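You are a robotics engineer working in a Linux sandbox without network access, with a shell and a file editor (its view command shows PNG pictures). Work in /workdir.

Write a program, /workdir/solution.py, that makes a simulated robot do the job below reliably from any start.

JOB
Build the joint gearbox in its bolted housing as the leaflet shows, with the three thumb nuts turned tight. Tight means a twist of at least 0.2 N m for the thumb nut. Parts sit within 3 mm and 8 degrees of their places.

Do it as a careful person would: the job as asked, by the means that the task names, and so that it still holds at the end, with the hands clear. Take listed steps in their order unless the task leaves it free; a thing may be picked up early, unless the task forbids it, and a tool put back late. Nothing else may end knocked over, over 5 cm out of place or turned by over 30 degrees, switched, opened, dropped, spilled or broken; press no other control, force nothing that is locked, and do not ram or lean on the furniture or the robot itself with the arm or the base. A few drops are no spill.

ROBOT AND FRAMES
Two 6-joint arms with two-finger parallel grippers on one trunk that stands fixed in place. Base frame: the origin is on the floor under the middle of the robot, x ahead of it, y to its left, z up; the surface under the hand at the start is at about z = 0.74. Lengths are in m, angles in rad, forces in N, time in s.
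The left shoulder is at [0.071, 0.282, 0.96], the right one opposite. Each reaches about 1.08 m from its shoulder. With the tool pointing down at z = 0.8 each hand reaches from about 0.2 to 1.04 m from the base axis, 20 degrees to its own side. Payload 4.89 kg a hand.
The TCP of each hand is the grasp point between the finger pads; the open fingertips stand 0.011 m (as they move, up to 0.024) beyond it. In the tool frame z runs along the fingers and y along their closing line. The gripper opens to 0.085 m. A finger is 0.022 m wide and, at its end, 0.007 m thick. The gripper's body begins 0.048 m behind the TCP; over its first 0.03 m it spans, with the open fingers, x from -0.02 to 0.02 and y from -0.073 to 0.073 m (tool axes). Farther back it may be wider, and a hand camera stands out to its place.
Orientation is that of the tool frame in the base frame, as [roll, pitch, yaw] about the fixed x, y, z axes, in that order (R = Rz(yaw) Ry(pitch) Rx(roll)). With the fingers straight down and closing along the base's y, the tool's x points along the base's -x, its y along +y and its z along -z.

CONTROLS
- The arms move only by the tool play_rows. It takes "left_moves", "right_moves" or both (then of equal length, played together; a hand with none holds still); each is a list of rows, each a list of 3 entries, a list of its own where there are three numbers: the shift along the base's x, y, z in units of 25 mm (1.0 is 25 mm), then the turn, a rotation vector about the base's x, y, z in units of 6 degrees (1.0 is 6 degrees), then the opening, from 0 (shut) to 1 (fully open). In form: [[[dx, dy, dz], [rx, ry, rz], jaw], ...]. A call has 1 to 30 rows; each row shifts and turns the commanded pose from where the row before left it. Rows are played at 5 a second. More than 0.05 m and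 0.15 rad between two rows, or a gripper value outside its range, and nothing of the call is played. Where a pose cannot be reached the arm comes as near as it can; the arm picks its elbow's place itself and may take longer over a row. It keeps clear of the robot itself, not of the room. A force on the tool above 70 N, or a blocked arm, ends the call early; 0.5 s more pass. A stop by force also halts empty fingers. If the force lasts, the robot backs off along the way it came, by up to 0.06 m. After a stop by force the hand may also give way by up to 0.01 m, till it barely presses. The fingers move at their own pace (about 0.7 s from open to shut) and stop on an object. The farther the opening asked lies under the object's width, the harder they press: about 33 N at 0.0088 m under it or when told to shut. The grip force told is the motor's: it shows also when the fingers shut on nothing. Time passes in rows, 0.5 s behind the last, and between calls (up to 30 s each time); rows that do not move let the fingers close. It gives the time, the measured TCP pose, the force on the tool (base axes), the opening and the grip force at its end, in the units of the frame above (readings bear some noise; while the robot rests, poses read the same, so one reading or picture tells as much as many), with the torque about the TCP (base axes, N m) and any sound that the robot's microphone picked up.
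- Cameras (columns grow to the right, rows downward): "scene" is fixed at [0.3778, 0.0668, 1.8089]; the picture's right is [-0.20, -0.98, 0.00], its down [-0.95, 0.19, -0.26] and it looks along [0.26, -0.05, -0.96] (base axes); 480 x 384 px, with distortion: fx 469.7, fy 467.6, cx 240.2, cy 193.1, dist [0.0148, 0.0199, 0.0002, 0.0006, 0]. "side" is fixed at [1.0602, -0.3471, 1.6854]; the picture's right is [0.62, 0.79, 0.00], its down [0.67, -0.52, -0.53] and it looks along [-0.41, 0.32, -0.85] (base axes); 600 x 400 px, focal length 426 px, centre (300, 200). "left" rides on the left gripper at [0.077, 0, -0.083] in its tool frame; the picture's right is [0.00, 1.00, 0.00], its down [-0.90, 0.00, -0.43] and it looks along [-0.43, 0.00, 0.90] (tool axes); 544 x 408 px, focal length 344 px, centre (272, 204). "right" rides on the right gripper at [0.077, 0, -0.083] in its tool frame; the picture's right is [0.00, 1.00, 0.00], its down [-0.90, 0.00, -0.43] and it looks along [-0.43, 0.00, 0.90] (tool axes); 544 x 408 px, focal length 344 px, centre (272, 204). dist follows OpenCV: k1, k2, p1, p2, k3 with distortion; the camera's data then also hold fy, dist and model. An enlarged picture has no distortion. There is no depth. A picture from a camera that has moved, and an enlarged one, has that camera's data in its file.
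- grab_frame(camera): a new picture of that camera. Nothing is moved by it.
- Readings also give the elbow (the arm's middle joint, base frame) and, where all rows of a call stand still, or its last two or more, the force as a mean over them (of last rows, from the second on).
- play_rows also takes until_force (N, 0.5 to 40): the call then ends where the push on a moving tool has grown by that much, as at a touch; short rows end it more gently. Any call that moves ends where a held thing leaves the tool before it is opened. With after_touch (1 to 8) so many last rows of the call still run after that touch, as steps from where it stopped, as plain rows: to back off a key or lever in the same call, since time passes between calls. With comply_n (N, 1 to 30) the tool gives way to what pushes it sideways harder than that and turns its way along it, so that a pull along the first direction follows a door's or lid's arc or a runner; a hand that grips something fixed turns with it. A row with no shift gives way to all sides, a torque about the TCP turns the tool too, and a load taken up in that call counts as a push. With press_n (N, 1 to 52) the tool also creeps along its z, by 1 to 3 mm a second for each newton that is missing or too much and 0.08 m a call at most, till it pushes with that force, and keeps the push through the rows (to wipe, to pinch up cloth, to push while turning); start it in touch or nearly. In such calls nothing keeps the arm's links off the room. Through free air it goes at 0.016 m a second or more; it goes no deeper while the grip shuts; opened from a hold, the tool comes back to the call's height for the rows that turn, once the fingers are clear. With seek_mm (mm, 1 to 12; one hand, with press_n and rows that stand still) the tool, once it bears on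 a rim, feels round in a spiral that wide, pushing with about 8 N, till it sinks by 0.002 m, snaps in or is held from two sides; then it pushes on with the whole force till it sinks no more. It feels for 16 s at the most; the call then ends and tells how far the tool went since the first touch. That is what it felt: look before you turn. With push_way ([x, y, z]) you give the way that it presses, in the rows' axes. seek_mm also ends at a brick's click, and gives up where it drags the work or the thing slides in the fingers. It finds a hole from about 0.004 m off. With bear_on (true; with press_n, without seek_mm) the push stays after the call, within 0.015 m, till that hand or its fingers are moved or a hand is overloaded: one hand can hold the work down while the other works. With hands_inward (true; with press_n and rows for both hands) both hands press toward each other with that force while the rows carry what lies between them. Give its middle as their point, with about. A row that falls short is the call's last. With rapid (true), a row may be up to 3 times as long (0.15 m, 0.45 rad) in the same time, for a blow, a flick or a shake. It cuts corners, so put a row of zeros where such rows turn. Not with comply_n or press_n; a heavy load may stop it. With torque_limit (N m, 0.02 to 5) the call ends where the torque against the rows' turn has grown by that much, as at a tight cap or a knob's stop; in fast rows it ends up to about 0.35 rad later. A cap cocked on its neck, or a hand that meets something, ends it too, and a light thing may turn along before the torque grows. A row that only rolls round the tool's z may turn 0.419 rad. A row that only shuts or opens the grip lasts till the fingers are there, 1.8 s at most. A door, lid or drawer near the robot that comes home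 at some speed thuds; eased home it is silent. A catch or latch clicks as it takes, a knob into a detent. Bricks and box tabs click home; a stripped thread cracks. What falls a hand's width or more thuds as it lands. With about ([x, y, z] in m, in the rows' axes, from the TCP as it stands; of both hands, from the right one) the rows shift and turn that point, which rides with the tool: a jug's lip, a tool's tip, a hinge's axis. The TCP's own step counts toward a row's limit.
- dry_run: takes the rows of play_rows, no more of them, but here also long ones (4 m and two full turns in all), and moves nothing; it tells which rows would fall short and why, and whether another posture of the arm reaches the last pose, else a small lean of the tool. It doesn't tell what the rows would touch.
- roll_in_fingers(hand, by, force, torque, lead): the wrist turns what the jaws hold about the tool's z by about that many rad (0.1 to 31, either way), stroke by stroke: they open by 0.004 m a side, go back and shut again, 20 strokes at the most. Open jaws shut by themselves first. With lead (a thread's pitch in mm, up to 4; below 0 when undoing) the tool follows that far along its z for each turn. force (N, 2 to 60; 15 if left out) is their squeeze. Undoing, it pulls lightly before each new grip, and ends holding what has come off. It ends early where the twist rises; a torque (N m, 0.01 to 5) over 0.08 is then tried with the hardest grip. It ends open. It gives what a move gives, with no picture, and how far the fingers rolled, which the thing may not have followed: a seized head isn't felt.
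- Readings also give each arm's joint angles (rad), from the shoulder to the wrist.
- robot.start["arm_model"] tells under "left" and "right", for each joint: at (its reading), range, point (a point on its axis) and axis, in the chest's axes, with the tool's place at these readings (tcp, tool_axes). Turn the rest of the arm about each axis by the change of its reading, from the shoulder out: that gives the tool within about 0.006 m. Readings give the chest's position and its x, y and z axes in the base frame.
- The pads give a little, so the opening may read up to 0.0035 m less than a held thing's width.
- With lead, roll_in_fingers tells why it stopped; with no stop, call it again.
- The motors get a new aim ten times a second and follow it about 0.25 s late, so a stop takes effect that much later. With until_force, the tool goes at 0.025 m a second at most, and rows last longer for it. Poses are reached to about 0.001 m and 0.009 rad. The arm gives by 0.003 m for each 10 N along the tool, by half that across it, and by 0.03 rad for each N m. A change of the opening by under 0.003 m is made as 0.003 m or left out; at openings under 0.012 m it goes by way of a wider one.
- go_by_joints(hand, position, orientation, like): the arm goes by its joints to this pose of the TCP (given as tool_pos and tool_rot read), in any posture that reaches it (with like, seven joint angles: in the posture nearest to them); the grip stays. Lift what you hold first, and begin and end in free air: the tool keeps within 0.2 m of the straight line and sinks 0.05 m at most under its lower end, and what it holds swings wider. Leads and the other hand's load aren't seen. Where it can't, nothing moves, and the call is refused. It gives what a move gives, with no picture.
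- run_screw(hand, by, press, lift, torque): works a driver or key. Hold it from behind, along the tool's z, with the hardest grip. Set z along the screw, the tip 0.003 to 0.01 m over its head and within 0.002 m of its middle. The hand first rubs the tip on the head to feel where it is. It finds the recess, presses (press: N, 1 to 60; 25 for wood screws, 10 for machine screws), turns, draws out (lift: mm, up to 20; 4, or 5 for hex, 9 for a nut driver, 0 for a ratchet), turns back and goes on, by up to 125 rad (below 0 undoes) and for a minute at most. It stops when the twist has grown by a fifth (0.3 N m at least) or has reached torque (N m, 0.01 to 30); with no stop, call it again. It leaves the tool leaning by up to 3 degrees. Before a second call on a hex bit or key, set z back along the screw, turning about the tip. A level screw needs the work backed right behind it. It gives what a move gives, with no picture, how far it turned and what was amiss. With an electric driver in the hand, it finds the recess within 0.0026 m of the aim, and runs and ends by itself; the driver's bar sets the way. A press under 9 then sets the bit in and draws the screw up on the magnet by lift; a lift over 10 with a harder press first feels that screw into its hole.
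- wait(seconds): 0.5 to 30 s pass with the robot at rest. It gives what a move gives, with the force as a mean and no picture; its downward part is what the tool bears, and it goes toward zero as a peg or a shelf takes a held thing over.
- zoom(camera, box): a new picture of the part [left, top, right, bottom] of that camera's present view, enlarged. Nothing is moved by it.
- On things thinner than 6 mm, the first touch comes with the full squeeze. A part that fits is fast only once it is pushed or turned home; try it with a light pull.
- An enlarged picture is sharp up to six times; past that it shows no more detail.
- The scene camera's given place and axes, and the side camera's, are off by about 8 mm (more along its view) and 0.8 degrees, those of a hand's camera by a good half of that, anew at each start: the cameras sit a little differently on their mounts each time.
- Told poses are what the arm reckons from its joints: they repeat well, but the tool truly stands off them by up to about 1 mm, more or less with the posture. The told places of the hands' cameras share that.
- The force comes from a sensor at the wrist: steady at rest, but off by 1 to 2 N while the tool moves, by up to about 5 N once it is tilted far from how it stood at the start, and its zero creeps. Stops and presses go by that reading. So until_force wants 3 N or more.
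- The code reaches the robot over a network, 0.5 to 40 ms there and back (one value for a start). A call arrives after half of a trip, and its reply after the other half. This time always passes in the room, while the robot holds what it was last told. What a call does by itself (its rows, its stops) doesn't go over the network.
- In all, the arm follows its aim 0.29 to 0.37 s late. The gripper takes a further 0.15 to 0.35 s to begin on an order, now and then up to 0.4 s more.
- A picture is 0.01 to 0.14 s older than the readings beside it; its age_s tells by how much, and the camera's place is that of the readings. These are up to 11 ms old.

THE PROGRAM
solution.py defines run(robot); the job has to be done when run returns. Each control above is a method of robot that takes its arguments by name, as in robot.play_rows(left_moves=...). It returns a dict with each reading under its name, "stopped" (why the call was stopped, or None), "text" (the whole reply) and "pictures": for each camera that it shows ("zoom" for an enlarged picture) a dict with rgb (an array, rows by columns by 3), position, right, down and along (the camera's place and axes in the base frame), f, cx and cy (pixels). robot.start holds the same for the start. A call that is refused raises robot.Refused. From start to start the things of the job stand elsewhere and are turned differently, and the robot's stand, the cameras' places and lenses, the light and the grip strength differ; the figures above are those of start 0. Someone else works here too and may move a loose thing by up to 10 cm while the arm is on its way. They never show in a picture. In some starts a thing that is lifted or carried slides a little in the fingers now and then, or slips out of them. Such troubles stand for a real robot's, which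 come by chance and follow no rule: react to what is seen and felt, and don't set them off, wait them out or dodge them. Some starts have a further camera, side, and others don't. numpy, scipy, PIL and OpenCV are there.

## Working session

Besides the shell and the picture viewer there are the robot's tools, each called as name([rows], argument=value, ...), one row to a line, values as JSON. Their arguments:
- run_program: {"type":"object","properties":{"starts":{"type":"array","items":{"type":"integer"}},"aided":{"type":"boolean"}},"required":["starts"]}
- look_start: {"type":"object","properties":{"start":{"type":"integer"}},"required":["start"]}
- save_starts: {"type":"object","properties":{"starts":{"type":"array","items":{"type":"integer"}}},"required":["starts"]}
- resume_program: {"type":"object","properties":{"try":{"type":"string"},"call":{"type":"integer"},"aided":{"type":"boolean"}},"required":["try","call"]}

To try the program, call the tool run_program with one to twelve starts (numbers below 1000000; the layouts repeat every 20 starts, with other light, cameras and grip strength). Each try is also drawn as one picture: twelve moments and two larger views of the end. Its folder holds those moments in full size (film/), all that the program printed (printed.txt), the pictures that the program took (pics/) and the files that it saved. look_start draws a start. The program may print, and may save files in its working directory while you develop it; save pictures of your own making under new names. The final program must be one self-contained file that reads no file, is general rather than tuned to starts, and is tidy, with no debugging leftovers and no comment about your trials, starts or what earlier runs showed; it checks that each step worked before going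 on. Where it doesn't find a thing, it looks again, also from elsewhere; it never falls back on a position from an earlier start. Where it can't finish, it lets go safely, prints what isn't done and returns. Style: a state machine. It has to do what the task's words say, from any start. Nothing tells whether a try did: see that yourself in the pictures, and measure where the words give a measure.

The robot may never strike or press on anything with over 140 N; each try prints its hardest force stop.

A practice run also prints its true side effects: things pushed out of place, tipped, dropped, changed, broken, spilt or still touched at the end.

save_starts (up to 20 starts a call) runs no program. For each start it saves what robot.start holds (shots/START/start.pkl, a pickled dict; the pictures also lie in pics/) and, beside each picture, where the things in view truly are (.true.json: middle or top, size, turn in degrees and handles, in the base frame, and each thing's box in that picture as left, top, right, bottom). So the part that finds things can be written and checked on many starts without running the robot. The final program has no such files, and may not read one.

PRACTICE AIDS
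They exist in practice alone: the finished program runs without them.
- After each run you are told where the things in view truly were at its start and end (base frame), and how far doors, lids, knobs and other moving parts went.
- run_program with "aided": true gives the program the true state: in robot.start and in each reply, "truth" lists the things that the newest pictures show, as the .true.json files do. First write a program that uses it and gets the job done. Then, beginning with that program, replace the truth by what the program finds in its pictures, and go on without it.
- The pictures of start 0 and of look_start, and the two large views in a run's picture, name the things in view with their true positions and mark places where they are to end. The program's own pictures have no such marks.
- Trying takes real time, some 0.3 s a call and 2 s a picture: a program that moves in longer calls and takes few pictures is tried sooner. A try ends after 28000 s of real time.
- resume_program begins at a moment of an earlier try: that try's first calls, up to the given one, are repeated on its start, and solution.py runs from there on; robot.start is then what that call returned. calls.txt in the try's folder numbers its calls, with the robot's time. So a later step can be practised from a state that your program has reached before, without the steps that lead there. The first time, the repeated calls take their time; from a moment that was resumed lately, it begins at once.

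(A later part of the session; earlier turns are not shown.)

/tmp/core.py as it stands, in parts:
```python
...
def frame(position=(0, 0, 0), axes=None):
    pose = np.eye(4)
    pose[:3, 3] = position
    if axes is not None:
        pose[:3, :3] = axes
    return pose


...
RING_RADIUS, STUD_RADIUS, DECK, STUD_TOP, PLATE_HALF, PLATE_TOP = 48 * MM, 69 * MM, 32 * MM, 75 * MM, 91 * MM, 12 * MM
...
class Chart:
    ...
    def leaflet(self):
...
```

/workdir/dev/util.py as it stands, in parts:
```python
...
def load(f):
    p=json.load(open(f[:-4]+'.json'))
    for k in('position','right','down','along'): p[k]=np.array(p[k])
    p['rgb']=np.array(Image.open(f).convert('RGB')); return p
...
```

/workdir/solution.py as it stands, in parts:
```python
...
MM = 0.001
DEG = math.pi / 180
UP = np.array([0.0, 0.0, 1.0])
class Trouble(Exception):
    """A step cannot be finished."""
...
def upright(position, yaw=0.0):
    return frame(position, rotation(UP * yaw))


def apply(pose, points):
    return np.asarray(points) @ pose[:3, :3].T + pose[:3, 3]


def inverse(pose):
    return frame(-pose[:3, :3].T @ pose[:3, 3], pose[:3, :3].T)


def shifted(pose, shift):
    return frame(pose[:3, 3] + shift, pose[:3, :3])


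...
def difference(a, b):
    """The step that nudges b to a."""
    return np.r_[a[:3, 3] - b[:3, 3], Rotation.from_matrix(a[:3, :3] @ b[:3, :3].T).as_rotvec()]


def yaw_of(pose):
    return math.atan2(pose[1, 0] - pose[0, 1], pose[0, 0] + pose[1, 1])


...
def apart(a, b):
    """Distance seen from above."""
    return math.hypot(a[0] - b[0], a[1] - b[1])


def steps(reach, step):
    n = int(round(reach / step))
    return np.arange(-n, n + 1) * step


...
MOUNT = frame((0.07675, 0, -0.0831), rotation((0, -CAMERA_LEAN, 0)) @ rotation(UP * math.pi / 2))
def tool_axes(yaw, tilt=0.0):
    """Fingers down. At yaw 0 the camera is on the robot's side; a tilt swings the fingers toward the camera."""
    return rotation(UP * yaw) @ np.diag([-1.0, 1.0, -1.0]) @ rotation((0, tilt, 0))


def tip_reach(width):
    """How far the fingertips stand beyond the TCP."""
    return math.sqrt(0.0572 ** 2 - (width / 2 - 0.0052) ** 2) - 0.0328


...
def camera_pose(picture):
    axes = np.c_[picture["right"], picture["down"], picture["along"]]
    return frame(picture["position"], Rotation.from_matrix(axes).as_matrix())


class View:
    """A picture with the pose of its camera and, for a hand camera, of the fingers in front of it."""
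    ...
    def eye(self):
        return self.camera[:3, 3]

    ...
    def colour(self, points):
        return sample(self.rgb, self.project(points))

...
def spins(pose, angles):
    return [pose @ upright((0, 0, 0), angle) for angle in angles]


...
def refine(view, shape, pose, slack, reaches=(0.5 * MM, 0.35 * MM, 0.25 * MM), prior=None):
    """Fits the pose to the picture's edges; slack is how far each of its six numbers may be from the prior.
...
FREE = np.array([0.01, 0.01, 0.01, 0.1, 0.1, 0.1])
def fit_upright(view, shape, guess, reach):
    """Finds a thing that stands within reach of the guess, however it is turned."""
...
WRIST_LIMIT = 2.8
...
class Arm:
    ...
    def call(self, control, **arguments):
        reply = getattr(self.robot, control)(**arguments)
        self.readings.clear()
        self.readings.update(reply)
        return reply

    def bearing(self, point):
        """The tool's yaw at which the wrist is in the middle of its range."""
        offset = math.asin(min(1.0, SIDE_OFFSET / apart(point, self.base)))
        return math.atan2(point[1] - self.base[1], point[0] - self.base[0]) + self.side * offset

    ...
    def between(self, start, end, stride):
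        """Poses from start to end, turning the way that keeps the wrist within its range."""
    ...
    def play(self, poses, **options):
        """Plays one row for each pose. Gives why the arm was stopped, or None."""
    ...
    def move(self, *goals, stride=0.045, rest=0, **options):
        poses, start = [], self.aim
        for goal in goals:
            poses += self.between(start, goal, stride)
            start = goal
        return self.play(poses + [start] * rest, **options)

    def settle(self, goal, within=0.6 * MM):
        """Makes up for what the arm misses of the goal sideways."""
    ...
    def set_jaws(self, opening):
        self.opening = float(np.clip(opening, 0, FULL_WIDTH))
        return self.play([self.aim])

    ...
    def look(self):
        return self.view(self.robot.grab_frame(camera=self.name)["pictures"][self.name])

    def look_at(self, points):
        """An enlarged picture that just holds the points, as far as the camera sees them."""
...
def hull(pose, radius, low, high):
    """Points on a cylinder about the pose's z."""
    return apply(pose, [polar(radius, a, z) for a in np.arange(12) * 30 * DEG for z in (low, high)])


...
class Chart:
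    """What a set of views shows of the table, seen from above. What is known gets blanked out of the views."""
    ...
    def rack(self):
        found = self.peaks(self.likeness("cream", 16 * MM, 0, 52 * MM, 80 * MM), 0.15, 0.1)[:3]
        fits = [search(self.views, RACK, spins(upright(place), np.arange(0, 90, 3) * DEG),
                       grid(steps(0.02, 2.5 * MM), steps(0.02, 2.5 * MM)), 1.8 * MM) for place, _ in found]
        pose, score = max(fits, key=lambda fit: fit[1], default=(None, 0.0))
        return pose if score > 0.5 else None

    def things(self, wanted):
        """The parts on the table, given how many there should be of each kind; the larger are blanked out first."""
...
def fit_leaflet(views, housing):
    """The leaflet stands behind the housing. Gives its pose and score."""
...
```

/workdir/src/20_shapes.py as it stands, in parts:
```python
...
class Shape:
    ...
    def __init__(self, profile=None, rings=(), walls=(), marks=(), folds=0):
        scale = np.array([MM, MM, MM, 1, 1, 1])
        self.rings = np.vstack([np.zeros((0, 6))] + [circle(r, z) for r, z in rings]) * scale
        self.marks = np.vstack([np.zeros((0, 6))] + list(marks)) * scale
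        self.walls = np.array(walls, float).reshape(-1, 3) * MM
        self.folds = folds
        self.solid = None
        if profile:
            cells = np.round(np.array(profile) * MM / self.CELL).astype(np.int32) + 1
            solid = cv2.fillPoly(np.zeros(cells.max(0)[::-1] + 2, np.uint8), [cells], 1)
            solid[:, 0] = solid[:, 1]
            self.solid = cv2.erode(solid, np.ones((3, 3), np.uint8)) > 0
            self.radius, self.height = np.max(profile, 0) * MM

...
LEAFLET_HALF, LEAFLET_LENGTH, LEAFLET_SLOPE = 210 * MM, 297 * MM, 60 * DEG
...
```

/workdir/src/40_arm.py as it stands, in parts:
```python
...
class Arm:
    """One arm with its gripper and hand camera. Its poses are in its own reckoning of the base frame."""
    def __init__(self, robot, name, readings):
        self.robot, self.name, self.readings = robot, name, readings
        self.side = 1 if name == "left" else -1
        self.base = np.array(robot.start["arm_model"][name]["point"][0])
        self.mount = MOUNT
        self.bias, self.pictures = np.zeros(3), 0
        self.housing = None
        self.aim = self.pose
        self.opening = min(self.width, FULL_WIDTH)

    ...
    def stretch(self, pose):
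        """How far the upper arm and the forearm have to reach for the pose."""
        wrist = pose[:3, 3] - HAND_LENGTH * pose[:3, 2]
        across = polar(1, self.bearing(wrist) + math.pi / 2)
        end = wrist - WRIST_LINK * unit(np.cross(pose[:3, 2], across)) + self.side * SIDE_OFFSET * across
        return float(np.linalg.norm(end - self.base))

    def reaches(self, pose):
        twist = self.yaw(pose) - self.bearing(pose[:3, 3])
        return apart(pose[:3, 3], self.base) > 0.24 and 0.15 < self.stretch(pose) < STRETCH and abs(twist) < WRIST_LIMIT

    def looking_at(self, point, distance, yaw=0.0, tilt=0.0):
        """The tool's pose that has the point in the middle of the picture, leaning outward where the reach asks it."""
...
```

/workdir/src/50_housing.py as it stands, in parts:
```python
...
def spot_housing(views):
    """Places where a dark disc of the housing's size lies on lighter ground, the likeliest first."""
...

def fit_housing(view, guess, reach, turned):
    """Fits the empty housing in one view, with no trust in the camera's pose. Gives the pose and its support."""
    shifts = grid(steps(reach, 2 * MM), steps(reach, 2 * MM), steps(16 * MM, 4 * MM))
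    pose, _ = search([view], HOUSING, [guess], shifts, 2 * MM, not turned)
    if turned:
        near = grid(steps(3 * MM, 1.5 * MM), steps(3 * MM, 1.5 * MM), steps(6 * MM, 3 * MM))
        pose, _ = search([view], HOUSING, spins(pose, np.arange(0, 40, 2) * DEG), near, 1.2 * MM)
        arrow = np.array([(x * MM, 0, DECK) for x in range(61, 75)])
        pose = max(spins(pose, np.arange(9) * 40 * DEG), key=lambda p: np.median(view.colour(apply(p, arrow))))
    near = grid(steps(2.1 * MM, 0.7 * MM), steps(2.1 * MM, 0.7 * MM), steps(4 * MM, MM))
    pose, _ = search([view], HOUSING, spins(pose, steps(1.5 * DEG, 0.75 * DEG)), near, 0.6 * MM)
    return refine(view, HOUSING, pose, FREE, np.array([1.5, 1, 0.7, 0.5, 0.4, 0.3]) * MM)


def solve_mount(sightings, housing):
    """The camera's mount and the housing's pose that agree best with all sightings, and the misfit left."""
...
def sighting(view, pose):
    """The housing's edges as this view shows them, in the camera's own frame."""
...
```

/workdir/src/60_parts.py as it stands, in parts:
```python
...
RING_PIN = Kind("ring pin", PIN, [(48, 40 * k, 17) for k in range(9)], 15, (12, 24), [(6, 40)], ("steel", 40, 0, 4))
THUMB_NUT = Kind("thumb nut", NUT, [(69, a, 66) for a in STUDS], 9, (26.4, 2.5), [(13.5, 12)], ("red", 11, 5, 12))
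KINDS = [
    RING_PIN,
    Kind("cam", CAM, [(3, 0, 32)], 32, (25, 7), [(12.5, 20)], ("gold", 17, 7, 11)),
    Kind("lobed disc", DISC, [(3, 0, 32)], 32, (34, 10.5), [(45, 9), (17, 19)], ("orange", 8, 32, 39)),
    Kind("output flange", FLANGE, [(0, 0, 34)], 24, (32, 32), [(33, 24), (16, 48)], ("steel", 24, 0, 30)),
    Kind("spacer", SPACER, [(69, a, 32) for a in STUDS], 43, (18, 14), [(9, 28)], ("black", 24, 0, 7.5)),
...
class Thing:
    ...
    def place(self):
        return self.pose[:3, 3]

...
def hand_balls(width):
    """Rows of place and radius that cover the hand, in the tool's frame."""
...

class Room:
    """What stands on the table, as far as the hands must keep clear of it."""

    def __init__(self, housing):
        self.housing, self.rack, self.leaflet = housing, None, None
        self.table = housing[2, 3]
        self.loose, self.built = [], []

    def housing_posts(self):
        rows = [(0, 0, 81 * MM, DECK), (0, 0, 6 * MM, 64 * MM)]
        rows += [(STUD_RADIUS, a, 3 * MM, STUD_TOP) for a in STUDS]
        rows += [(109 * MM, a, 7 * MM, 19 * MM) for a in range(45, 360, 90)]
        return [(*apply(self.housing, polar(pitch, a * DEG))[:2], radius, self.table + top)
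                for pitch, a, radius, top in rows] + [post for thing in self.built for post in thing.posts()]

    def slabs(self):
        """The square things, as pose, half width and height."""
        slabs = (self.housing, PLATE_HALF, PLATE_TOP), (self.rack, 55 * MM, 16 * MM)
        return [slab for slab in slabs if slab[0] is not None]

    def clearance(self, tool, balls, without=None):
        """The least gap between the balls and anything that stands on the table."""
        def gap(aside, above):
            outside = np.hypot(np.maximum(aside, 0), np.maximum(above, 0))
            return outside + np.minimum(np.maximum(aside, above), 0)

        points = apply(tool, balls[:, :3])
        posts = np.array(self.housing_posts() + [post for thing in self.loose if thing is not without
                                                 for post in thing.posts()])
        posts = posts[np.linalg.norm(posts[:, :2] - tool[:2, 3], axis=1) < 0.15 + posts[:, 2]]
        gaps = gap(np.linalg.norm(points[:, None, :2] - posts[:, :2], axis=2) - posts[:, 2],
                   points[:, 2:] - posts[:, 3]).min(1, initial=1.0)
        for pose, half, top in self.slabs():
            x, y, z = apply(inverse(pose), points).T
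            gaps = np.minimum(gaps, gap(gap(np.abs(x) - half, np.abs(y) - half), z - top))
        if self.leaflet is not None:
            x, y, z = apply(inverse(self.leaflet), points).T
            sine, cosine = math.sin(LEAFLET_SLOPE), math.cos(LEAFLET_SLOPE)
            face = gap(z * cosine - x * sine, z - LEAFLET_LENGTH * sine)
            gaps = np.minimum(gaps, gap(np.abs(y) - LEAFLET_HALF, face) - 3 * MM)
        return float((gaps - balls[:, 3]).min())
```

run_program(starts=[0,3,5,8,12,13])

```text
start 0: the program ran to its end; ended at 86 s after 63 calls; force stops 0; side effects: none; picture: runs/009_start0/film.png
truly, at the start (base frame, m): ring pin middle [0.787, 0.213, 0.76], turned 29.0 degrees; ring pin middle [0.568, 0.257, 0.76], turned -90.0 degrees; ring pin middle [0.481, -0.04, 0.76], turned 114.0 degrees; ring pin middle [0.443, 0.076, 0.76], turned 147.0 degrees; ring pin middle [0.665, 0.105, 0.76], turned -1.0 degrees; ring pin middle [0.753, 0.116, 0.76], turned 57.0 degrees; ring pin middle [0.754, 0.014, 0.76], turned 117.0 degrees; ring pin middle [0.58, 0.172, 0.76], turned -147.0 degrees; ring pin middle [0.703, 0.348, 0.76], turned -87.0 degrees; cam middle [0.539, -0.112, 0.75], turned -124.0 degrees; lobed disc middle [0.623, 0.344, 0.749], turned 177.0 degrees; output flange middle [0.643, -0.402, 0.764], turned -98.0 degrees; gearbox cover middle [0.65, -0.208, 0.749], turned -172.0 degrees; spacer middle [0.518, -0.194, 0.754], turned 18.0 degrees; spacer middle [0.448, -0.332, 0.754], turned -4.0 degrees; spacer middle [0.669, -0.325, 0.754], turned -123.0 degrees
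truly, at the end (base frame, m): ring pin middle [0.787, 0.213, 0.76], turned 29.0 degrees; ring pin middle [0.568, 0.257, 0.76], turned -90.0 degrees; ring pin middle [0.481, -0.04, 0.76], turned 114.0 degrees; ring pin middle [0.443, 0.076, 0.76], turned 147.0 degrees; ring pin middle [0.665, 0.105, 0.76], turned -1.0 degrees; ring pin middle [0.753, 0.116, 0.76], turned 57.0 degrees; ring pin middle [0.754, 0.014, 0.76], turned 117.0 degrees; ring pin middle [0.58, 0.172, 0.76], turned -147.0 degrees; ring pin middle [0.703, 0.348, 0.76], turned -87.0 degrees; cam middle [0.539, -0.112, 0.75], turned -124.0 degrees; lobed disc middle [0.623, 0.344, 0.749], turned 177.0 degrees; output flange middle [0.643, -0.402, 0.764], turned -98.0 degrees; gearbox cover middle [0.65, -0.208, 0.749], turned -172.0 degrees; spacer middle [0.518, -0.194, 0.754], turned 18.0 degrees; spacer middle [0.448, -0.332, 0.754], turned -4.0 degrees; spacer middle [0.669, -0.325, 0.754], turned -123.0 degrees
left 9 [ 3.26 -0.32  7.98] [651.27   0.01 740.97] -90.06 0.161
STOP left out of reach 1.0571350714714078 [0.35 0.21 0.91]
STOP left out of reach 1.0554997903443117 [0.35 0.34 0.91]
right 9 [-2.    4.99 -0.66] [651.15   0.53 740.02] -89.78 0.214
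STOP right out of reach 1.0561855649313583 [ 0.35 -0.21  0.91]
STOP right out of reach 1.054558726821481 [ 0.35 -0.34  0.91]

start 3: the program ran to its end; ended at 81 s after 63 calls; force stops 0; side effects: none; picture: runs/009_start3/film.png
truly, at the start (base frame, m): ring pin middle [0.4, 0.007, 0.76], turned -141.0 degrees; ring pin middle [0.463, 0.173, 0.765], turned 93.0 degrees; ring pin middle [0.462, 0.321, 0.76], turned -16.0 degrees; ring pin middle [0.298, 0.042, 0.76], turned 92.0 degrees; ring pin middle [0.604, 0.22, 0.76], turned 143.0 degrees; ring pin middle [0.612, 0.336, 0.76], turned 50.0 degrees; ring pin middle [0.633, 0.179, 0.76], turned -168.0 degrees; ring pin middle [0.418, 0.106, 0.76], turned -61.0 degrees; ring pin middle [0.622, -0.037, 0.76], turned 12.0 degrees; cam middle [0.327, 0.29, 0.75], turned -156.0 degrees; lobed disc middle [0.351, -0.072, 0.749], turned 112.0 degrees; output flange middle [0.301, -0.19, 0.764], turned 79.0 degrees; gearbox cover middle [0.57, -0.264, 0.749], turned 24.0 degrees; spacer middle [0.405, -0.409, 0.754], turned 70.0 degrees; spacer middle [0.541, -0.406, 0.754], turned -149.0 degrees; spacer middle [0.407, -0.158, 0.754], turned 172.0 degrees
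truly, at the end (base frame, m): ring pin middle [0.4, 0.007, 0.76], turned -141.0 degrees; ring pin middle [0.463, 0.173, 0.765], turned 93.0 degrees; ring pin middle [0.462, 0.321, 0.76], turned -16.0 degrees; ring pin middle [0.298, 0.042, 0.76], turned 92.0 degrees; ring pin middle [0.604, 0.22, 0.76], turned 143.0 degrees; ring pin middle [0.612, 0.336, 0.76], turned 50.0 degrees; ring pin middle [0.633, 0.179, 0.76], turned -168.0 degrees; ring pin middle [0.418, 0.106, 0.76], turned -61.0 degrees; ring pin middle [0.622, -0.037, 0.76], turned 12.0 degrees; cam middle [0.327, 0.29, 0.75], turned -156.0 degrees; lobed disc middle [0.351, -0.072, 0.749], turned 112.0 degrees; output flange middle [0.301, -0.19, 0.764], turned 79.0 degrees; gearbox cover middle [0.57, -0.264, 0.749], turned 24.0 degrees; spacer middle [0.405, -0.409, 0.754], turned 70.0 degrees; spacer middle [0.541, -0.406, 0.754], turned -149.0 degrees; spacer middle [0.407, -0.158, 0.754], turned 172.0 degrees
STOP left out of reach 0.8246933248806847 [0.36 0.04 0.8 ]
left 9 [-1.16  3.17  3.35] [500.56   0.76 740.63] -89.99 0.129
STOP left out of reach 1.0500649009800387 [0.31 0.12 0.91]
STOP left out of reach 1.0631507436267615 [0.21 0.23 0.91]
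STOP left out of reach 1.0697271556224932 [0.2  0.32 0.91]
STOP right out of reach 0.8246575262462268 [ 0.36 -0.04  0.8 ]
right 9 [-2.1  -4.98 -0.02] [500.42   0.89 739.96] -89.87 0.175
STOP right out of reach 1.0494036394186816 [ 0.31 -0.12  0.91]
STOP right out of reach 1.0626793895309175 [ 0.21 -0.23  0.91]
STOP right out of reach 1.0689275239061118 [ 0.2  -0.32  0.91]

start 5: the program ran to its end; ended at 87 s after 63 calls; force stops 0; side effects: none; picture: runs/009_start5/film.png
truly, at the start (base frame, m): ring pin middle [0.533, 0.026, 0.76], turned 175.0 degrees; ring pin middle [0.801, 0.042, 0.76], turned -45.0 degrees; ring pin middle [0.568, 0.079, 0.76], turned 84.0 degrees; ring pin middle [0.564, 0.121, 0.76], turned 22.0 degrees; ring pin middle [0.763, 0.289, 0.76], turned 170.0 degrees; ring pin middle [0.63, 0.148, 0.76], turned -155.0 degrees; ring pin middle [0.869, 0.019, 0.76], turned 64.0 degrees; ring pin middle [0.824, 0.179, 0.76], turned 162.0 degrees; ring pin middle [0.83, 0.097, 0.76], turned -76.0 degrees; cam middle [0.714, 0.319, 0.75], turned -95.0 degrees; lobed disc middle [0.667, 0.411, 0.749], turned 123.0 degrees; output flange middle [0.558, -0.036, 0.764], turned 11.0 degrees; gearbox cover middle [0.713, -0.153, 0.749], turned -158.0 degrees; spacer middle [0.733, -0.295, 0.754], turned -113.0 degrees; spacer middle [0.768, -0.456, 0.754], turned -78.0 degrees; spacer middle [0.529, -0.349, 0.754], turned -16.0 degrees
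truly, at the end (base frame, m): ring pin middle [0.533, 0.026, 0.76], turned 175.0 degrees; ring pin middle [0.801, 0.042, 0.76], turned -45.0 degrees; ring pin middle [0.568, 0.079, 0.76], turned 84.0 degrees; ring pin middle [0.564, 0.121, 0.76], turned 22.0 degrees; ring pin middle [0.763, 0.289, 0.76], turned 170.0 degrees; ring pin middle [0.63, 0.148, 0.76], turned -155.0 degrees; ring pin middle [0.869, 0.019, 0.76], turned 64.0 degrees; ring pin middle [0.824, 0.179, 0.76], turned 162.0 degrees; ring pin middle [0.83, 0.097, 0.76], turned -76.0 degrees; cam middle [0.714, 0.319, 0.75], turned -95.0 degrees; lobed disc middle [0.667, 0.411, 0.749], turned 123.0 degrees; output flange middle [0.551, -0.013, 0.764], turned 12.0 degrees; gearbox cover middle [0.713, -0.153, 0.749], turned -158.0 degrees; spacer middle [0.733, -0.295, 0.754], turned -113.0 degrees; spacer middle [0.768, -0.456, 0.754], turned -78.0 degrees; spacer middle [0.529, -0.349, 0.754], turned -16.0 degrees
left 9 [ 0.91  4.96 -1.29] [701.06   1.07 740.57] -129.99 0.136
STOP left out of reach 1.058834015101995 [0.4  0.35 0.91]
right 9 [-0.54  0.17 -2.73] [700.11   0.99 740.17] -89.84 0.202
STOP right out of reach 1.0583785498211546 [ 0.4  -0.35  0.91]

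start 8: the program ran to its end; ended at 73 s after 63 calls; force stops 1, the hardest at 78 N; side effects: none; picture: runs/009_start8/film.png
truly, at the start (base frame, m): ring pin middle [0.485, 0.449, 0.76], turned 39.0 degrees; ring pin middle [0.448, 0.278, 0.76], turned -169.0 degrees; ring pin middle [0.395, 0.242, 0.76], turned 143.0 degrees; ring pin middle [0.374, 0.175, 0.76], turned -146.0 degrees; ring pin middle [0.521, 0.039, 0.76], turned 110.0 degrees; ring pin middle [0.619, 0.41, 0.76], turned 180.0 degrees; ring pin middle [0.391, 0.295, 0.76], turned -98.0 degrees; ring pin middle [0.516, 0.499, 0.76], turned -180.0 degrees; ring pin middle [0.317, 0.334, 0.76], turned -67.0 degrees; cam middle [0.288, 0.196, 0.75], turned -159.0 degrees; lobed disc middle [0.308, 0.476, 0.749], turned 82.0 degrees; output flange middle [0.38, -0.103, 0.764], turned -128.0 degrees; gearbox cover middle [0.525, -0.065, 0.749], turned 84.0 degrees; spacer middle [0.324, 0.129, 0.754], turned 62.0 degrees; spacer middle [0.377, -0.228, 0.754], turned -123.0 degrees; spacer middle [0.561, -0.314, 0.754], turned -175.0 degrees
truly, at the end (base frame, m): ring pin middle [0.485, 0.449, 0.76], turned 39.0 degrees; ring pin middle [0.448, 0.278, 0.76], turned -169.0 degrees; ring pin middle [0.395, 0.242, 0.76], turned 143.0 degrees; ring pin middle [0.374, 0.175, 0.76], turned -146.0 degrees; ring pin middle [0.521, 0.039, 0.76], turned 110.0 degrees; ring pin middle [0.619, 0.41, 0.76], turned 180.0 degrees; ring pin middle [0.391, 0.295, 0.76], turned -98.0 degrees; ring pin middle [0.516, 0.499, 0.76], turned -180.0 degrees; ring pin middle [0.317, 0.334, 0.76], turned -67.0 degrees; cam middle [0.288, 0.196, 0.75], turned -159.0 degrees; lobed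 disc middle [0.308, 0.476, 0.749], turned 82.0 degrees; output flange middle [0.38, -0.103, 0.764], turned -128.0 degrees; gearbox cover middle [0.525, -0.065, 0.749], turned 84.0 degrees; spacer middle [0.324, 0.129, 0.754], turned 62.0 degrees; spacer middle [0.377, -0.228, 0.754], turned -123.0 degrees; spacer middle [0.561, -0.314, 0.754], turned -175.0 degrees
STOP left out of reach 0.9904008720583242 [0.32 0.2  0.88]
STOP left out of reach 0.8967924665260413 [0.39 0.18 0.83]
STOP left out of reach 0.9030608552374554 [0.41 0.2  0.83]
STOP left out of reach 0.786814812863665 [0.36 0.17 0.79]
STOP left out of reach 0.893392834366578 [0.37 0.23 0.83]
STOP left out of reach 0.8967129234454965 [0.29 0.19 0.84]
left 9 [-1.15  2.91 -4.42] [501.1  149.79 740.5 ] -89.86 0.174
STOP left out of reach 0.913413547549279 [0.43 0.24 0.88]
STOP left out of reach 1.0525784863163137 [0.28 0.22 0.91]
STOP left out of reach 1.057154882594259 [0.19 0.29 0.91]
STOP left out of reach 1.062485548374445 [0.41 0.29 0.91]
STOP left out of reach 1.0583345473992616 [0.44 0.44 0.91]
STOP left out of reach 1.0683451633249046 [0.25 0.39 0.91]
STOP left out of reach 1.3337461695214807 [0.5  0.52 1.05]
STOP right out of reach 0.8791331917087678 [0.37 0.1  0.8 ]
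STOP right stopped in row 6 (left hand): the force on the tool passed its limit at 78 N (the readings are from after the stop) (hand on the other arm); the commanded pose is now the measured one 0.9778206506761217 [0.39 0.14 0.84]
STOP right stopped in row 1 (left hand): the arm was blocked (hand on the other arm); the commanded pose is now the measured one 0.9359550809034811 [0.38 0.02 0.83]
right 9 [ 2.79  1.4  -0.76] [499.98 151.35 739.85] -89.89 0.188
STOP right out of reach 1.0432704514137177 [ 0.24 -0.13  0.91]
STOP right out of reach 1.0566866337717238 [ 0.19 -0.27  0.91]

start 12: the program ran to its end; ended at 87 s after 63 calls; force stops 0; side effects: none; picture: runs/009_start12/film.png
truly, at the start (base frame, m): ring pin middle [0.705, 0.16, 0.76], turned 1.0 degrees; ring pin middle [0.605, 0.233, 0.76], turned 102.0 degrees; ring pin middle [0.541, 0.102, 0.76], turned -134.0 degrees; ring pin middle [0.831, 0.134, 0.76], turned 125.0 degrees; ring pin middle [0.618, 0.3, 0.76], turned 105.0 degrees; ring pin middle [0.799, 0.145, 0.76], turned 85.0 degrees; ring pin middle [0.598, 0.121, 0.76], turned 0.0 degrees; ring pin middle [0.83, 0.244, 0.76], turned -114.0 degrees; ring pin middle [0.532, 0.231, 0.76], turned -55.0 degrees; cam middle [0.838, -0.056, 0.75], turned -107.0 degrees; lobed disc middle [0.535, 0.365, 0.749], turned -171.0 degrees; output flange middle [0.566, -0.006, 0.764], turned 46.0 degrees; gearbox cover middle [0.729, -0.106, 0.749], turned -9.0 degrees; spacer middle [0.662, -0.313, 0.754], turned 141.0 degrees; spacer middle [0.48, -0.142, 0.754], turned -3.0 degrees; spacer middle [0.609, -0.172, 0.754], turned -160.0 degrees
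truly, at the end (base frame, m): ring pin middle [0.705, 0.16, 0.76], turned 1.0 degrees; ring pin middle [0.605, 0.233, 0.76], turned 102.0 degrees; ring pin middle [0.541, 0.102, 0.76], turned -134.0 degrees; ring pin middle [0.831, 0.134, 0.76], turned 125.0 degrees; ring pin middle [0.618, 0.3, 0.76], turned 105.0 degrees; ring pin middle [0.799, 0.145, 0.76], turned 85.0 degrees; ring pin middle [0.598, 0.121, 0.76], turned 0.0 degrees; ring pin middle [0.83, 0.244, 0.76], turned -114.0 degrees; ring pin middle [0.532, 0.231, 0.76], turned -55.0 degrees; cam middle [0.838, -0.056, 0.75], turned -107.0 degrees; lobed disc middle [0.535, 0.365, 0.749], turned -171.0 degrees; output flange middle [0.558, 0.001, 0.764], turned 44.0 degrees; gearbox cover middle [0.729, -0.106, 0.749], turned -9.0 degrees; spacer middle [0.662, -0.313, 0.754], turned 141.0 degrees; spacer middle [0.48, -0.142, 0.754], turned -3.0 degrees; spacer middle [0.609, -0.172, 0.754], turned -160.0 degrees
left 9 [ 1.93 -3.52 -4.97] [700.6   50.38 740.89] -130.12 0.291
right 9 [0.24 1.1  2.08] [700.56  49.99 740.38] -90.02 0.136
STOP right out of reach 1.059411594679714 [ 0.39 -0.32  0.91]

start 13: the program ran to its end; ended at 87 s after 63 calls; force stops 0; side effects: none; picture: runs/009_start13/film.png
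truly, at the start (base frame, m): ring pin middle [0.481, 0.212, 0.76], turned 29.0 degrees; ring pin middle [0.602, 0.411, 0.76], turned 100.0 degrees; ring pin middle [0.442, 0.416, 0.76], turned -28.0 degrees; ring pin middle [0.701, 0.443, 0.76], turned -68.0 degrees; ring pin middle [0.629, 0.271, 0.76], turned 156.0 degrees; ring pin middle [0.489, 0.046, 0.76], turned -25.0 degrees; ring pin middle [0.7, 0.249, 0.76], turned -57.0 degrees; ring pin middle [0.811, 0.273, 0.76], turned -28.0 degrees; ring pin middle [0.85, 0.431, 0.76], turned 159.0 degrees; cam middle [0.48, 0.152, 0.75], turned -81.0 degrees; lobed disc middle [0.593, 0.523, 0.749], turned 121.0 degrees; output flange middle [0.778, 0.173, 0.764], turned 133.0 degrees; gearbox cover middle [0.719, -0.088, 0.749], turned 70.0 degrees; spacer middle [0.616, -0.259, 0.754], turned 134.0 degrees; spacer middle [0.918, -0.155, 0.754], turned -77.0 degrees; spacer middle [0.505, -0.066, 0.754], turned -170.0 degrees
truly, at the end (base frame, m): ring pin middle [0.481, 0.212, 0.76], turned 29.0 degrees; ring pin middle [0.602, 0.411, 0.76], turned 100.0 degrees; ring pin middle [0.442, 0.416, 0.76], turned -28.0 degrees; ring pin middle [0.701, 0.443, 0.76], turned -68.0 degrees; ring pin middle [0.629, 0.271, 0.76], turned 156.0 degrees; ring pin middle [0.489, 0.046, 0.76], turned -25.0 degrees; ring pin middle [0.7, 0.249, 0.76], turned -57.0 degrees; ring pin middle [0.811, 0.273, 0.76], turned -28.0 degrees; ring pin middle [0.85, 0.431, 0.76], turned 159.0 degrees; cam middle [0.48, 0.152, 0.75], turned -81.0 degrees; lobed disc middle [0.593, 0.523, 0.749], turned 121.0 degrees; output flange middle [0.778, 0.173, 0.764], turned 133.0 degrees; gearbox cover middle [0.719, -0.088, 0.749],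 turned 70.0 degrees; spacer middle [0.616, -0.259, 0.754], turned 134.0 degrees; spacer middle [0.918, -0.155, 0.754], turned -77.0 degrees; spacer middle [0.505, -0.066, 0.754], turned -170.0 degrees
left 9 [ 0.29 -4.08  2.23] [649.54 149.04 740.27] -90.18 0.258
STOP left out of reach 1.0557110314335103 [0.34 0.29 0.91]
STOP left out of reach 1.0508924146865257 [0.37 0.43 0.91]
right 9 [2.81 1.71 1.12] [649.9  149.43 740.07] -89.74 0.168
STOP right out of reach 1.0558212955472723 [ 0.34 -0.26  0.91]
```

```bash
cd /workdir && sed -i 's|self.base = np.array(robot.start\["arm_model"\]\[name\]\["point"\]\[0\])|self.base = np.add(robot.start["chest position"], robot.start["arm_model"][name]["point"][0])|' src/40_arm.py && cat >> dev/util.py <<'E'
class Fake:
    def __init__(s,n): s.start=pickle.load(open(f'/workdir/shots/{n}/start.pkl','rb'))
def fake_arms(n=0):
    r=Fake(n); rd=dict(r.start); return [Arm(r,k,rd) for k in('left','right')]
E
python3 - <<'E'
import sys; sys.path.insert(0,'/workdir/dev')
from util import *
L,R=fake_arms()
p=frame((0.727, 0.0459, 0.8931),Rotation.from_euler('xyz',[3.141,-0.377,-2.941]).as_matrix()); print(R.stretch(p), math.sqrt(.425**2+.3922**2+2*.425*.3922*math.cos(.096)))
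print(L.stretch(L.pose),math.sqrt(.425**2+.3922**2+2*.425*.3922*math.cos(1.487)))
CAL=[(0,0,.32,0,.2),(0,0,.23,0,0),(0,0,.23,-1.3,0),(0,0,.23,0,.4),(0,0,.23,1.3,0),(0,0,.25,0,-.3),(0,.07,.25,0,0),(0,-.07,.25,0,0),(-.06,0,.27,0,0)]
for H in (np.array([.65,.15,.74]),np.array([.5,.15,.74])):
  for a in (L,R):
    P=[a.looking_at(H+(dx,dy,DECK),d,y,t) for dx,dy,d,y,t in CAL]+[a.looking_at(H+(.25,a.side*.08,.1),.43,0,-.15)]+[a.looking_at(H+(dx,dy*a.side,0),.39,0,.35) for dx,dy in ((.0,.0),(-.08,.15),(.14,.15),(.14,.39),(-.08,.39))]
    print(a.name,[ (round(a.stretch(p),2),round(p[2,3],2),round(float(p[0,2]),2),int(a.reaches(p))) for p in P])
E
```

```text
0.8161883855470834 0.8162602835219861
0.6020108178630748 0.6019537692243513
left [(0.63, np.float64(0.99), -0.2, 1), (0.54, np.float64(0.9), 0.0, 1), (0.55, np.float64(0.9), 0.0, 1), (0.69, np.float64(0.9), -0.39, 1), (0.57, np.float64(0.9), 0.0, 1), (0.43, np.float64(0.9), 0.3, 1), (0.52, np.float64(0.91), 0.0, 1), (0.58, np.float64(0.91), 0.0, 1), (0.49, np.float64(0.93), 0.0, 1), (0.69, np.float64(1.13), 0.15, 1), (0.7, np.float64(1.02), -0.34, 1), (0.6, np.float64(1.02), -0.34, 1), (0.79, np.float64(1.02), -0.34, 1), (0.79, np.float64(1.02), -0.34, 1), (0.6, np.float64(1.02), -0.34, 1)]
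right [(0.78, np.float64(0.99), -0.2, 1), (0.72, np.float64(0.9), 0.0, 1), (0.74, np.float64(0.9), 0.0, 1), (0.79, np.float64(0.9), -0.31, 1), (0.71, np.float64(0.9), 0.0, 1), (0.63, np.float64(0.9), 0.3, 1), (0.76, np.float64(0.91), 0.0, 1), (0.67, np.float64(0.91), 0.0, 1), (0.68, np.float64(0.93), 0.0, 1), (0.78, np.float64(1.12), 0.19, 1), (0.79, np.float64(1.02), -0.26, 1), (0.7, np.float64(1.02), -0.34, 1), (0.8, np.float64(1.02), -0.21, 1), (0.78, np.float64(1.02), -0.3, 1), (0.61, np.float64(1.02), -0.34, 1)]
left [(0.51, np.float64(0.99), -0.2, 1), (0.42, np.float64(0.9), 0.0, 1), (0.42, np.float64(0.9), 0.0, 1), (0.55, np.float64(0.9), -0.39, 1), (0.44, np.float64(0.9), 0.0, 1), (0.32, np.float64(0.9), 0.3, 1), (0.39, np.float64(0.91), 0.0, 1), (0.46, np.float64(0.91), 0.0, 1), (0.38, np.float64(0.93), 0.0, 1), (0.57, np.float64(1.13), 0.15, 1), (0.58, np.float64(1.02), -0.34, 1), (0.48, np.float64(1.02), -0.34, 1), (0.66, np.float64(1.02), -0.34, 1), (0.66, np.float64(1.02), -0.34, 1), (0.47, np.float64(1.02), -0.34, 1)]
right [(0.69, np.float64(0.99), -0.2, 1), (0.62, np.float64(0.9), 0.0, 1), (0.65, np.float64(0.9), 0.0, 1), (0.72, np.float64(0.9), -0.39, 1), (0.61, np.float64(0.9), 0.0, 1), (0.55, np.float64(0.9), 0.3, 1), (0.68, np.float64(0.91), 0.0, 1), (0.57, np.float64(0.91), 0.0, 1), (0.59, np.float64(0.93), 0.0, 1), (0.71, np.float64(1.13), 0.15, 1), (0.74, np.float64(1.02), -0.34, 1), (0.6, np.float64(1.02), -0.34, 1), (0.76, np.float64(1.02), -0.34, 1), (0.67, np.float64(1.02), -0.34, 1), (0.49, np.float64(1.02), -0.34, 1)]
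```

```bash
cd /workdir && python3 - <<'E'
p='src/50_housing.py'; s=open(p).read()
s=s.replace('''        arrow = np.array([(x * MM, 0, DECK) for x in range(61, 75)])
        pose = max(spins(pose, np.arange(9) * 40 * DEG), key=lambda p: np.median(view.colour(apply(p, arrow))))
''','''        pose = pose @ arrow_spin([(view, pose)])
''')
s=s.replace('''def fit_housing(view''','''def arrow_spin(fits):
    """The turn by whole holes that brings the housing's x onto its white arrow, from views and the poses in them."""
    arrow = np.array([(x * MM, y * MM, DECK) for x in range(61, 73) for y in (-1, 1)])
    return max(spins(np.eye(4), np.arange(9) * 40 * DEG),
               key=lambda spin: sum(np.median(view.colour(apply(pose @ spin, arrow))) for view, pose in fits))


def fit_housing(view''')
open(p,'w').write(s)
E
cat > src/80_plan.py <<'E'
# ---------------------------------------------------------------- planning a grasp and its placing

CARRY_HEIGHT = 92 * MM
APPROACH_GAP, RELEASE_GAP = 6 * MM, 4 * MM
ENOUGH_ROOM = 8 * MM


def gripping(kind, place, yaw, tilt):
    """The tool's pose in which the pads hold a part that stands at the place."""
    axes, pad = tool_axes(yaw, tilt), 6 * MM
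    on_axis = place + UP * (kind.tips + 11 * MM * abs(math.sin(tilt)) + pad * math.cos(tilt))
    return frame(on_axis - axes[:, 2] * (tip_reach(kind.width) - pad), axes)


def merit(arm, tool, gap):
    """Room round the fingers counts most; then an arm that is neither stretched nor wound up."""
    twist = abs(arm.yaw(tool) - arm.bearing(tool[:3, 3]))
    return min(gap, ENOUGH_ROOM) - 0.5 * MM * twist - 0.05 * max(0.0, arm.stretch(tool) - 0.77)


def grasps(arm, room, thing):
    """Rows of merit and tool pose for taking the thing, the best first."""
    kind, found = thing.kind, []
    balls = hand_balls(kind.width + 2 * APPROACH_GAP)
    for tilt in (0.0,) if kind is THUMB_NUT else (0.0, -0.3):
        for yaw in arm.bearing(thing.place) + steps(WRIST_LIMIT - 0.1, 0.1):
            tool = gripping(kind, thing.place, yaw, tilt)
            if arm.reaches(tool) and arm.reaches(shifted(tool, UP * CARRY_HEIGHT)):
                found.append((merit(arm, tool, room.clearance(tool, balls, thing)) + 10 * MM * tilt, tool))
    return sorted(found, key=lambda row: -row[0])


def placing(arm, room, kind, hold, seats):
    """The merit, the seat and the part's pose in it that suit a part held so, or None."""
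    balls, found = hand_balls(kind.width + 2 * RELEASE_GAP), []
    turns = kind.shape.folds or 36
    for seat in seats:
        for pose in spins(arm.housing @ seat, np.arange(turns) * 2 * math.pi / turns):
            tool = pose @ inverse(hold)
            if arm.reaches(tool) and arm.reaches(shifted(tool, UP * (CARRY_HEIGHT - seat[2, 3]))):
                found.append((merit(arm, tool, room.clearance(tool, balls)), seat, pose))
    return max(found, key=lambda row: row[0], default=None)


def plan(arm, room, thing, seats):
    """The merit and the tool's pose of the best grasp from which the arm can also seat the thing, or None."""
    for worth, tool in grasps(arm, room, thing)[:12]:
        placed = placing(arm, room, thing.kind, inverse(tool) @ thing.pose, seats)
        if placed:
            return min(worth, placed[0]), tool
    return None


def route(arm, room, goal, balls):
    """Waypoints to the goal: straight if that is clear, else round the near side of the leaflet."""
    start = arm.aim
    for back in np.arange(0, 0.3, 0.05):
        x = max(start[0, 3], goal[0, 3]) - back
        way = [frame((min(x, end[0, 3]), *end[1:3, 3]), end[:3, :3]) for end in (start, goal)] + [goal]
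        poses = [pose for a, b in zip([start] + way, way) for pose in arm.between(a, b, 0.02)]
        least = min(15 * MM, *(room.leaflet_gap(end, balls) - MM for end in (start, goal)))
        if all(room.leaflet_gap(pose, balls) > least for pose in poses):
            return way if back else [goal]
    raise Trouble("no clear way past the leaflet")


E
python3 - <<'E'
p='/workdir/src/60_parts.py'; s=open(p).read()
a=s.index('    def clearance(self'); 
s=s[:a]+'''    def leaflet_gap(self, tool, balls):
        if self.leaflet is None:
            return 1.0
        x, y, z = apply(inverse(self.leaflet) @ tool, balls[:, :3]).T
        sine, cosine = math.sin(LEAFLET_SLOPE), math.cos(LEAFLET_SLOPE)
        face = corner_gap(z * cosine - x * sine, z - LEAFLET_LENGTH * sine)
        return float((corner_gap(np.abs(y) - LEAFLET_HALF, face) - balls[:, 3]).min()) - 3 * MM

    def clearance(self, tool, balls, without=None):
        """The least gap between the balls and anything that stands on the table."""
        points = apply(tool, balls[:, :3])
        posts = np.array(self.housing_posts() + [post for thing in self.loose if thing is not without
                                                 for post in thing.posts()])
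        posts = posts[np.linalg.norm(posts[:, :2] - tool[:2, 3], axis=1) < 0.1 + posts[:, 2]]
        gaps = corner_gap(np.hypot(points[:, :1] - posts[:, 0], points[:, 1:2] - posts[:, 1]) - posts[:, 2],
                          points[:, 2:] - posts[:, 3]).min(1, initial=1.0)
        for pose, half, top in self.slabs():
            x, y, z = apply(inverse(pose), points).T
            gaps = np.minimum(gaps, corner_gap(corner_gap(np.abs(x) - half, np.abs(y) - half), z - top))
        return min(float((gaps - balls[:, 3]).min()), self.leaflet_gap(tool, balls))


'''
s=s.replace('''class Room:''','''def corner_gap(a, b):
    """The distance from a body's corner, given how far a point lies outside each of its two faces."""
    return np.hypot(np.maximum(a, 0), np.maximum(b, 0)) + np.minimum(np.maximum(a, b), 0)


class Room:''')
open(p,'w').write(s)
E
cat > src/90_job.py <<'E'
# ---------------------------------------------------------------- the job, as a state machine

CALIBRATION_VIEWS = [  # aim x and y from the housing, distance, yaw, tilt
    (0, 0, 0.32, 0, 0.2), (0, 0, 0.23, 0, 0), (0, 0, 0.23, -1.3, 0), (0, 0, 0.23, 0, 0.4), (0, 0, 0.23, 1.3, 0),
    (0, 0, 0.26, 0, -0.3), (0, 0.07, 0.25, 0, 0), (0, -0.07, 0.25, 0, 0), (-0.06, 0, 0.27, 0, 0)]
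SURVEY_AIMS = [(0, 0), (-0.08, 0.15), (0.14, 0.15), (0.14, 0.39), (-0.08, 0.39)]


class Job:
    """Each state is a method that does one step, checks it and returns the next state."""

    def __init__(self, robot):
        self.robot = robot
        readings = dict(robot.start)
        self.arms = [Arm(robot, name, readings) for name in ("left", "right")]
        self.arm = self.room = None
        self.seats = {kind: list(kind.seats) for kind in KINDS}
        self.thing = self.grasp_pose = self.hold = self.seat = self.goal = None
        self.troubles = 0

    def run(self):
        state = self.find_housing
        while state:
            try:
                state = state()
            except (Trouble, self.robot.Refused) as trouble:
                print("trouble:", trouble)
                self.troubles += 1
                state = self.give_up

    # -- helpers

    def go(self, *goals, **options):
        stopped = self.arm.move(*goals, **options)
        if stopped:
            raise Trouble(stopped)

    def balls(self):
        balls = hand_balls(self.arm.width)
        if self.hold is None:
            return balls
        outline = np.vstack([hull(self.hold, max(radius, self.thing.kind.shape.span), 0, height)
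                             for radius, height in self.thing.kind.bulk[:1]])
        return np.vstack([balls, np.c_[outline, np.zeros(len(outline))]])

    def aloft(self, tool):
        """The pose, raised if need be till the hand and its load pass over everything."""
        lowest = apply(tool, self.balls()[:, :3])[:, 2].min()
        return shifted(tool, UP * max(0.0, self.room.table + CARRY_HEIGHT - lowest))

    def travel(self, goal, rest=2):
        if self.aloft(self.arm.aim)[2, 3] > self.arm.aim[2, 3] + 2 * MM:
            self.go(self.aloft(self.arm.aim), stride=0.025)
        self.go(*route(self.arm, self.room, goal, self.balls()), rest=rest)

    def park(self):
        goal = frame((0.5, self.arm.side * 0.52, 1.05), tool_axes(0))
        if self.room:
            self.travel(goal, 0)
        else:
            self.go(goal)

    def switch(self, arm):
        if self.arm is not arm:
            if self.arm:
                self.park()
            self.arm = arm

    # -- states

    def find_housing(self):
        pictures = self.robot.start["pictures"]
        views = [arm.view(pictures[arm.name]) for arm in self.arms]
        views += [View(pictures[name], camera_pose(pictures[name])) for name in ("scene", "side") if name in pictures]
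        self.guess = upright(spot_housing(views)[0])
        self.arm = self.arms[0]
        self.leaflet_views, self.survey_views = [], []
        return self.calibrate

    def calibrate(self):
        self.switch(next(arm for arm in self.arms[::-1] if arm.housing is None))
        arm, housing, sightings, fits = self.arm, self.guess, [], []
        arm.opening = 0.0
        for dx, dy, distance, yaw, tilt in CALIBRATION_VIEWS:
            first = not sightings
            self.go(arm.looking_at(housing[:3, 3] + (dx, dy, DECK), distance, yaw, tilt), rest=2)
            view = arm.look_at(hull(housing, 0.12 if first else 0.088, DECK, DECK))
            pose, support = fit_housing(view, housing, 0.05 if first else 0.016, first)
            if support > 0.3:
                sightings.append(sighting(view, pose))
                fits.append((view, pose))
                arm.mount, housing, misfit = solve_mount(sightings, pose if first else housing)
        arm.housing = self.guess = housing @ arrow_spin(fits)
        note(arm.name, len(sightings), (inverse(MOUNT) @ arm.mount)[:3, 3] * 1000, arm.housing[:3, 3] * 1000,
             yaw_of(arm.housing) / DEG, misfit * 1000)
        self.room = self.room or Room(arm.housing)
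        return self.survey

    def survey(self):
        arm, middle = self.arm, self.room.housing[:3, 3]
        self.travel(arm.looking_at(middle + (0.25, arm.side * 0.08, 0.1), 0.43, 0, -0.15))
        self.leaflet_views.append(arm.look())
        for dx, dy in SURVEY_AIMS:
            self.travel(arm.looking_at(middle + (dx, arm.side * dy, 0), 0.39, 0, 0.35))
            self.survey_views.append(arm.look())
        if any(arm.housing is None for arm in self.arms):
            return self.calibrate
        keep("survey", (self.leaflet_views, self.survey_views, self.room.housing))
        self.room.leaflet, score = fit_leaflet(self.leaflet_views, self.room.housing)
        chart = Chart(self.survey_views, self.room, middle + (0.07, 0, 0), (0.37, 0.66))
        self.room.rack = chart.rack()
        self.room.loose = chart.things({kind: len(seats) for kind, seats in self.seats.items()})
        note("leaflet", self.room.leaflet[:3, 3] - middle, score, "rack", self.room.rack is not None)
        return self.choose

    def choose(self):
        kind = next((kind for kind in KINDS if self.seats[kind]), None)
        if kind is None:
            return self.finish
        offers = []
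        for thing in (thing for thing in self.room.loose if thing.kind is kind):
            for arm in self.arms:
                for worth, tool in grasps(arm, self.room, thing)[:1]:
                    worth -= 4 * MM * apart(thing.place, arm.base) + (arm is not self.arm) * 0.8 * MM
                    offers.append((worth, arm, thing))
        for _, arm, thing in sorted(offers, key=lambda offer: -offer[0]):
            planned = plan(arm, self.room, thing, self.seats[kind])
            if planned:
                self.switch(arm)
                self.thing, self.grasp_pose = thing, planned[1]
                return self.inspect
        raise Trouble(f"no {kind.name} in reach")

    def sight(self, reach):
        thing, kind = self.thing, self.thing.kind
        guess = upright((*thing.place[:2], self.arm.housing[2, 3]))
        view = self.arm.look_at(hull(guess, kind.shape.span + reach, 0, kind.height))
        pose, support = fit_upright(view, kind.shape, guess, reach)
        note("sight", kind.name, self.arm.name, pose[:3, 3] * 1000, (pose[:3, 3] - thing.place) * 1000,
             yaw_of(pose) / DEG, support)
        keep("sight", (kind.name, view, pose))
        if support < 0.35:
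            raise Trouble(f"the {kind.name} is not where it was")
        thing.pose = pose

    def inspect(self):
        arm, thing, kind = self.arm, self.thing, self.thing.kind
        arm.opening = kind.width + 2 * APPROACH_GAP
        self.travel(self.aloft(self.grasp_pose))
        self.sight(12 * MM)
        planned = plan(arm, self.room, thing, self.seats[kind])
        if not planned:
            raise Trouble("no grasp")
        note("merit", planned[0] * 1000, "yaw", arm.yaw(planned[1]))
        self.grasp_pose = planned[1]
        return self.grasp

    def grasp(self):
        arm, thing, kind = self.arm, self.thing, self.thing.kind
        above = UP * (kind.height - kind.tips + 12 * MM)
        self.go(self.aloft(self.grasp_pose), shifted(self.grasp_pose, above), stride=0.03, rest=2)
        before = thing.place
        self.sight(4 * MM)
        tool = shifted(self.grasp_pose, thing.place - before)
        self.go(shifted(tool, above), rest=1)
        arm.settle(shifted(tool, above))
        self.go(tool, stride=5 * MM, until_force=6)
        arm.set_jaws(0)
        note("grip", arm.width * 1000, difference(arm.pose, tool) * 1000, arm.force)
        if not -4.5 * MM < arm.width - kind.width < 1.5 * MM:
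            raise Trouble("missed the grasp")
        self.hold = inverse(arm.pose) @ thing.pose
        self.hold[1, 3] = 0.0
        self.room.loose.remove(thing)
        return self.carry

    def carry(self):
        arm, kind = self.arm, self.thing.kind
        _, self.seat, self.goal = placing(arm, self.room, kind, self.hold, self.seats[kind])
        self.go(shifted(arm.aim, UP * 10 * MM), stride=5 * MM)
        self.travel(self.aloft(self.goal @ inverse(self.hold)))
        view = arm.look_at(hull(arm.pose @ self.hold, kind.shape.span + 6 * MM, 0, kind.height))
        keep("held", (kind.name, view, self.hold))
        pose, support = refine(view, kind.shape, view.tool @ self.hold, FREE / 10, np.array([1, .7, .5, .3]) * MM)
        note("held", arm.width * 1000, difference(inverse(view.tool) @ pose, self.hold) * 1000, support)
        return self.insert

    def insert(self):
        arm, kind = self.arm, self.thing.kind
        home = self.goal @ inverse(self.hold)
        above = shifted(home, UP * (kind.entry + 4 * MM))
        self.go(above, stride=0.02, rest=2)
        arm.settle(above)
        note("above", difference(arm.pose, above) * 1000, arm.force)
        stopped = arm.move(shifted(home, -UP * (20 if kind is RING_PIN else 4) * MM), stride=2.5 * MM, until_force=7)
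        note("down", stopped, difference(arm.pose, home) * 1000, arm.force)
        arm.play([arm.aim] * 3)
        note("rest", difference(arm.pose, home) * 1000, arm.force)
        return self.tighten if kind is THUMB_NUT else self.release

    def tighten(self):
        arm = self.arm
        for _ in range(4):
            reply = arm.call("roll_in_fingers", hand=arm.name, by=31, force=15, torque=0.3, lead=1.0)
            arm.aim = arm.pose
            note("roll", [row for row in reply["text"].split("\n") if "chest" not in row and "joint" not in row][-3:],
                 reply["stopped"], difference(arm.pose, self.goal @ inverse(self.hold)) * 1000, arm.width)
            if "twist" in reply["text"] or "torque of" in reply["text"]:
                break
        return self.release

    def release(self):
        arm, thing, kind = self.arm, self.thing, self.thing.kind
        arm.set_jaws(kind.width + 2 * RELEASE_GAP)
        self.hold = None
        self.go(self.aloft(arm.aim), stride=0.015, rest=2)
        thing.pose = self.goal
        view = arm.look_at(hull(self.goal, kind.shape.span + 12 * MM, 0, kind.height))
        keep("seated", (kind.name, view, self.goal))
        self.room.built.append(thing)
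        self.seats[kind] = [seat for seat in self.seats[kind] if seat is not self.seat]
        return self.choose

    def finish(self):
        self.park()
        print("The gearbox is built.")

    def give_up(self):
        print("Not done:", ", ".join(f"{len(seats)} x {kind.name}" for kind, seats in self.seats.items() if seats))


def run(robot):
    Job(robot).run()
E
python3 - <<'E'
p='/workdir/src/20_shapes.py'; s=open(p).read()
s=s.replace('''        self.folds = folds
''','''        self.folds = folds
        self.span = np.linalg.norm(np.r_[self.rings, self.marks][:, :2], axis=1).max()
''')
open(p,'w').write(s)
E
cat > dev/hooks.py <<'E'

import pickle as _pk, time as _tm
_n=[0]
def note(*a):
    np.set_printoptions(precision=2,suppress=True,linewidth=170)
    with open('log.txt','a') as f: print(*[round(float(x),2) if isinstance(x,(float,np.floating)) else x for x in a],file=f)
def _slim(o):
    if isinstance(o,View):
        return {'view':1,'rgb':cv2.imencode('.png',o.rgb.astype(np.uint8))[1],'camera':o.camera,'tool':o.tool,'width':o.width,'focal':o.focal,'centre':o.centre,'dist':o.distortion}
    if isinstance(o,(list,tuple)): return [_slim(x) for x in o]
    return o
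def keep(tag,o):
    _n[0]+=1
    with open('kept.pkl','ab') as f: _pk.dump((tag,_slim(o)),f)
E
cat >> dev/util.py <<'E'
def _fat(o):
    if isinstance(o,dict) and o.get('view'):
        v=View({'rgb':cv2.imdecode(o['rgb'],1),'f':o['focal'][0],'fy':o['focal'][1],'cx':o['centre'][0]+.5,'cy':o['centre'][1]+.5,'dist':o['dist']},o['camera'],o['tool'],o['width']); return v
    if isinstance(o,list): return [_fat(x) for x in o]
    return o
def kept(run,tag,name=None):
    with open(f'/workdir/runs/{run}/kept.pkl','rb') as f:
        while True:
            try: t,o=pickle.load(f)
            except EOFError: return
            if t==tag and (name is None or o[0]==name): yield _fat(o)
KIND={k.name:k for k in KINDS}
E
cat > dev/build.sh <<'E'
cd /workdir; cat src/* dev/hooks.py $@ > solution.py; python3 -c "import solution"; rm -rf __pycache__
E
sh dev/build.sh
```

```text
(no output)
```

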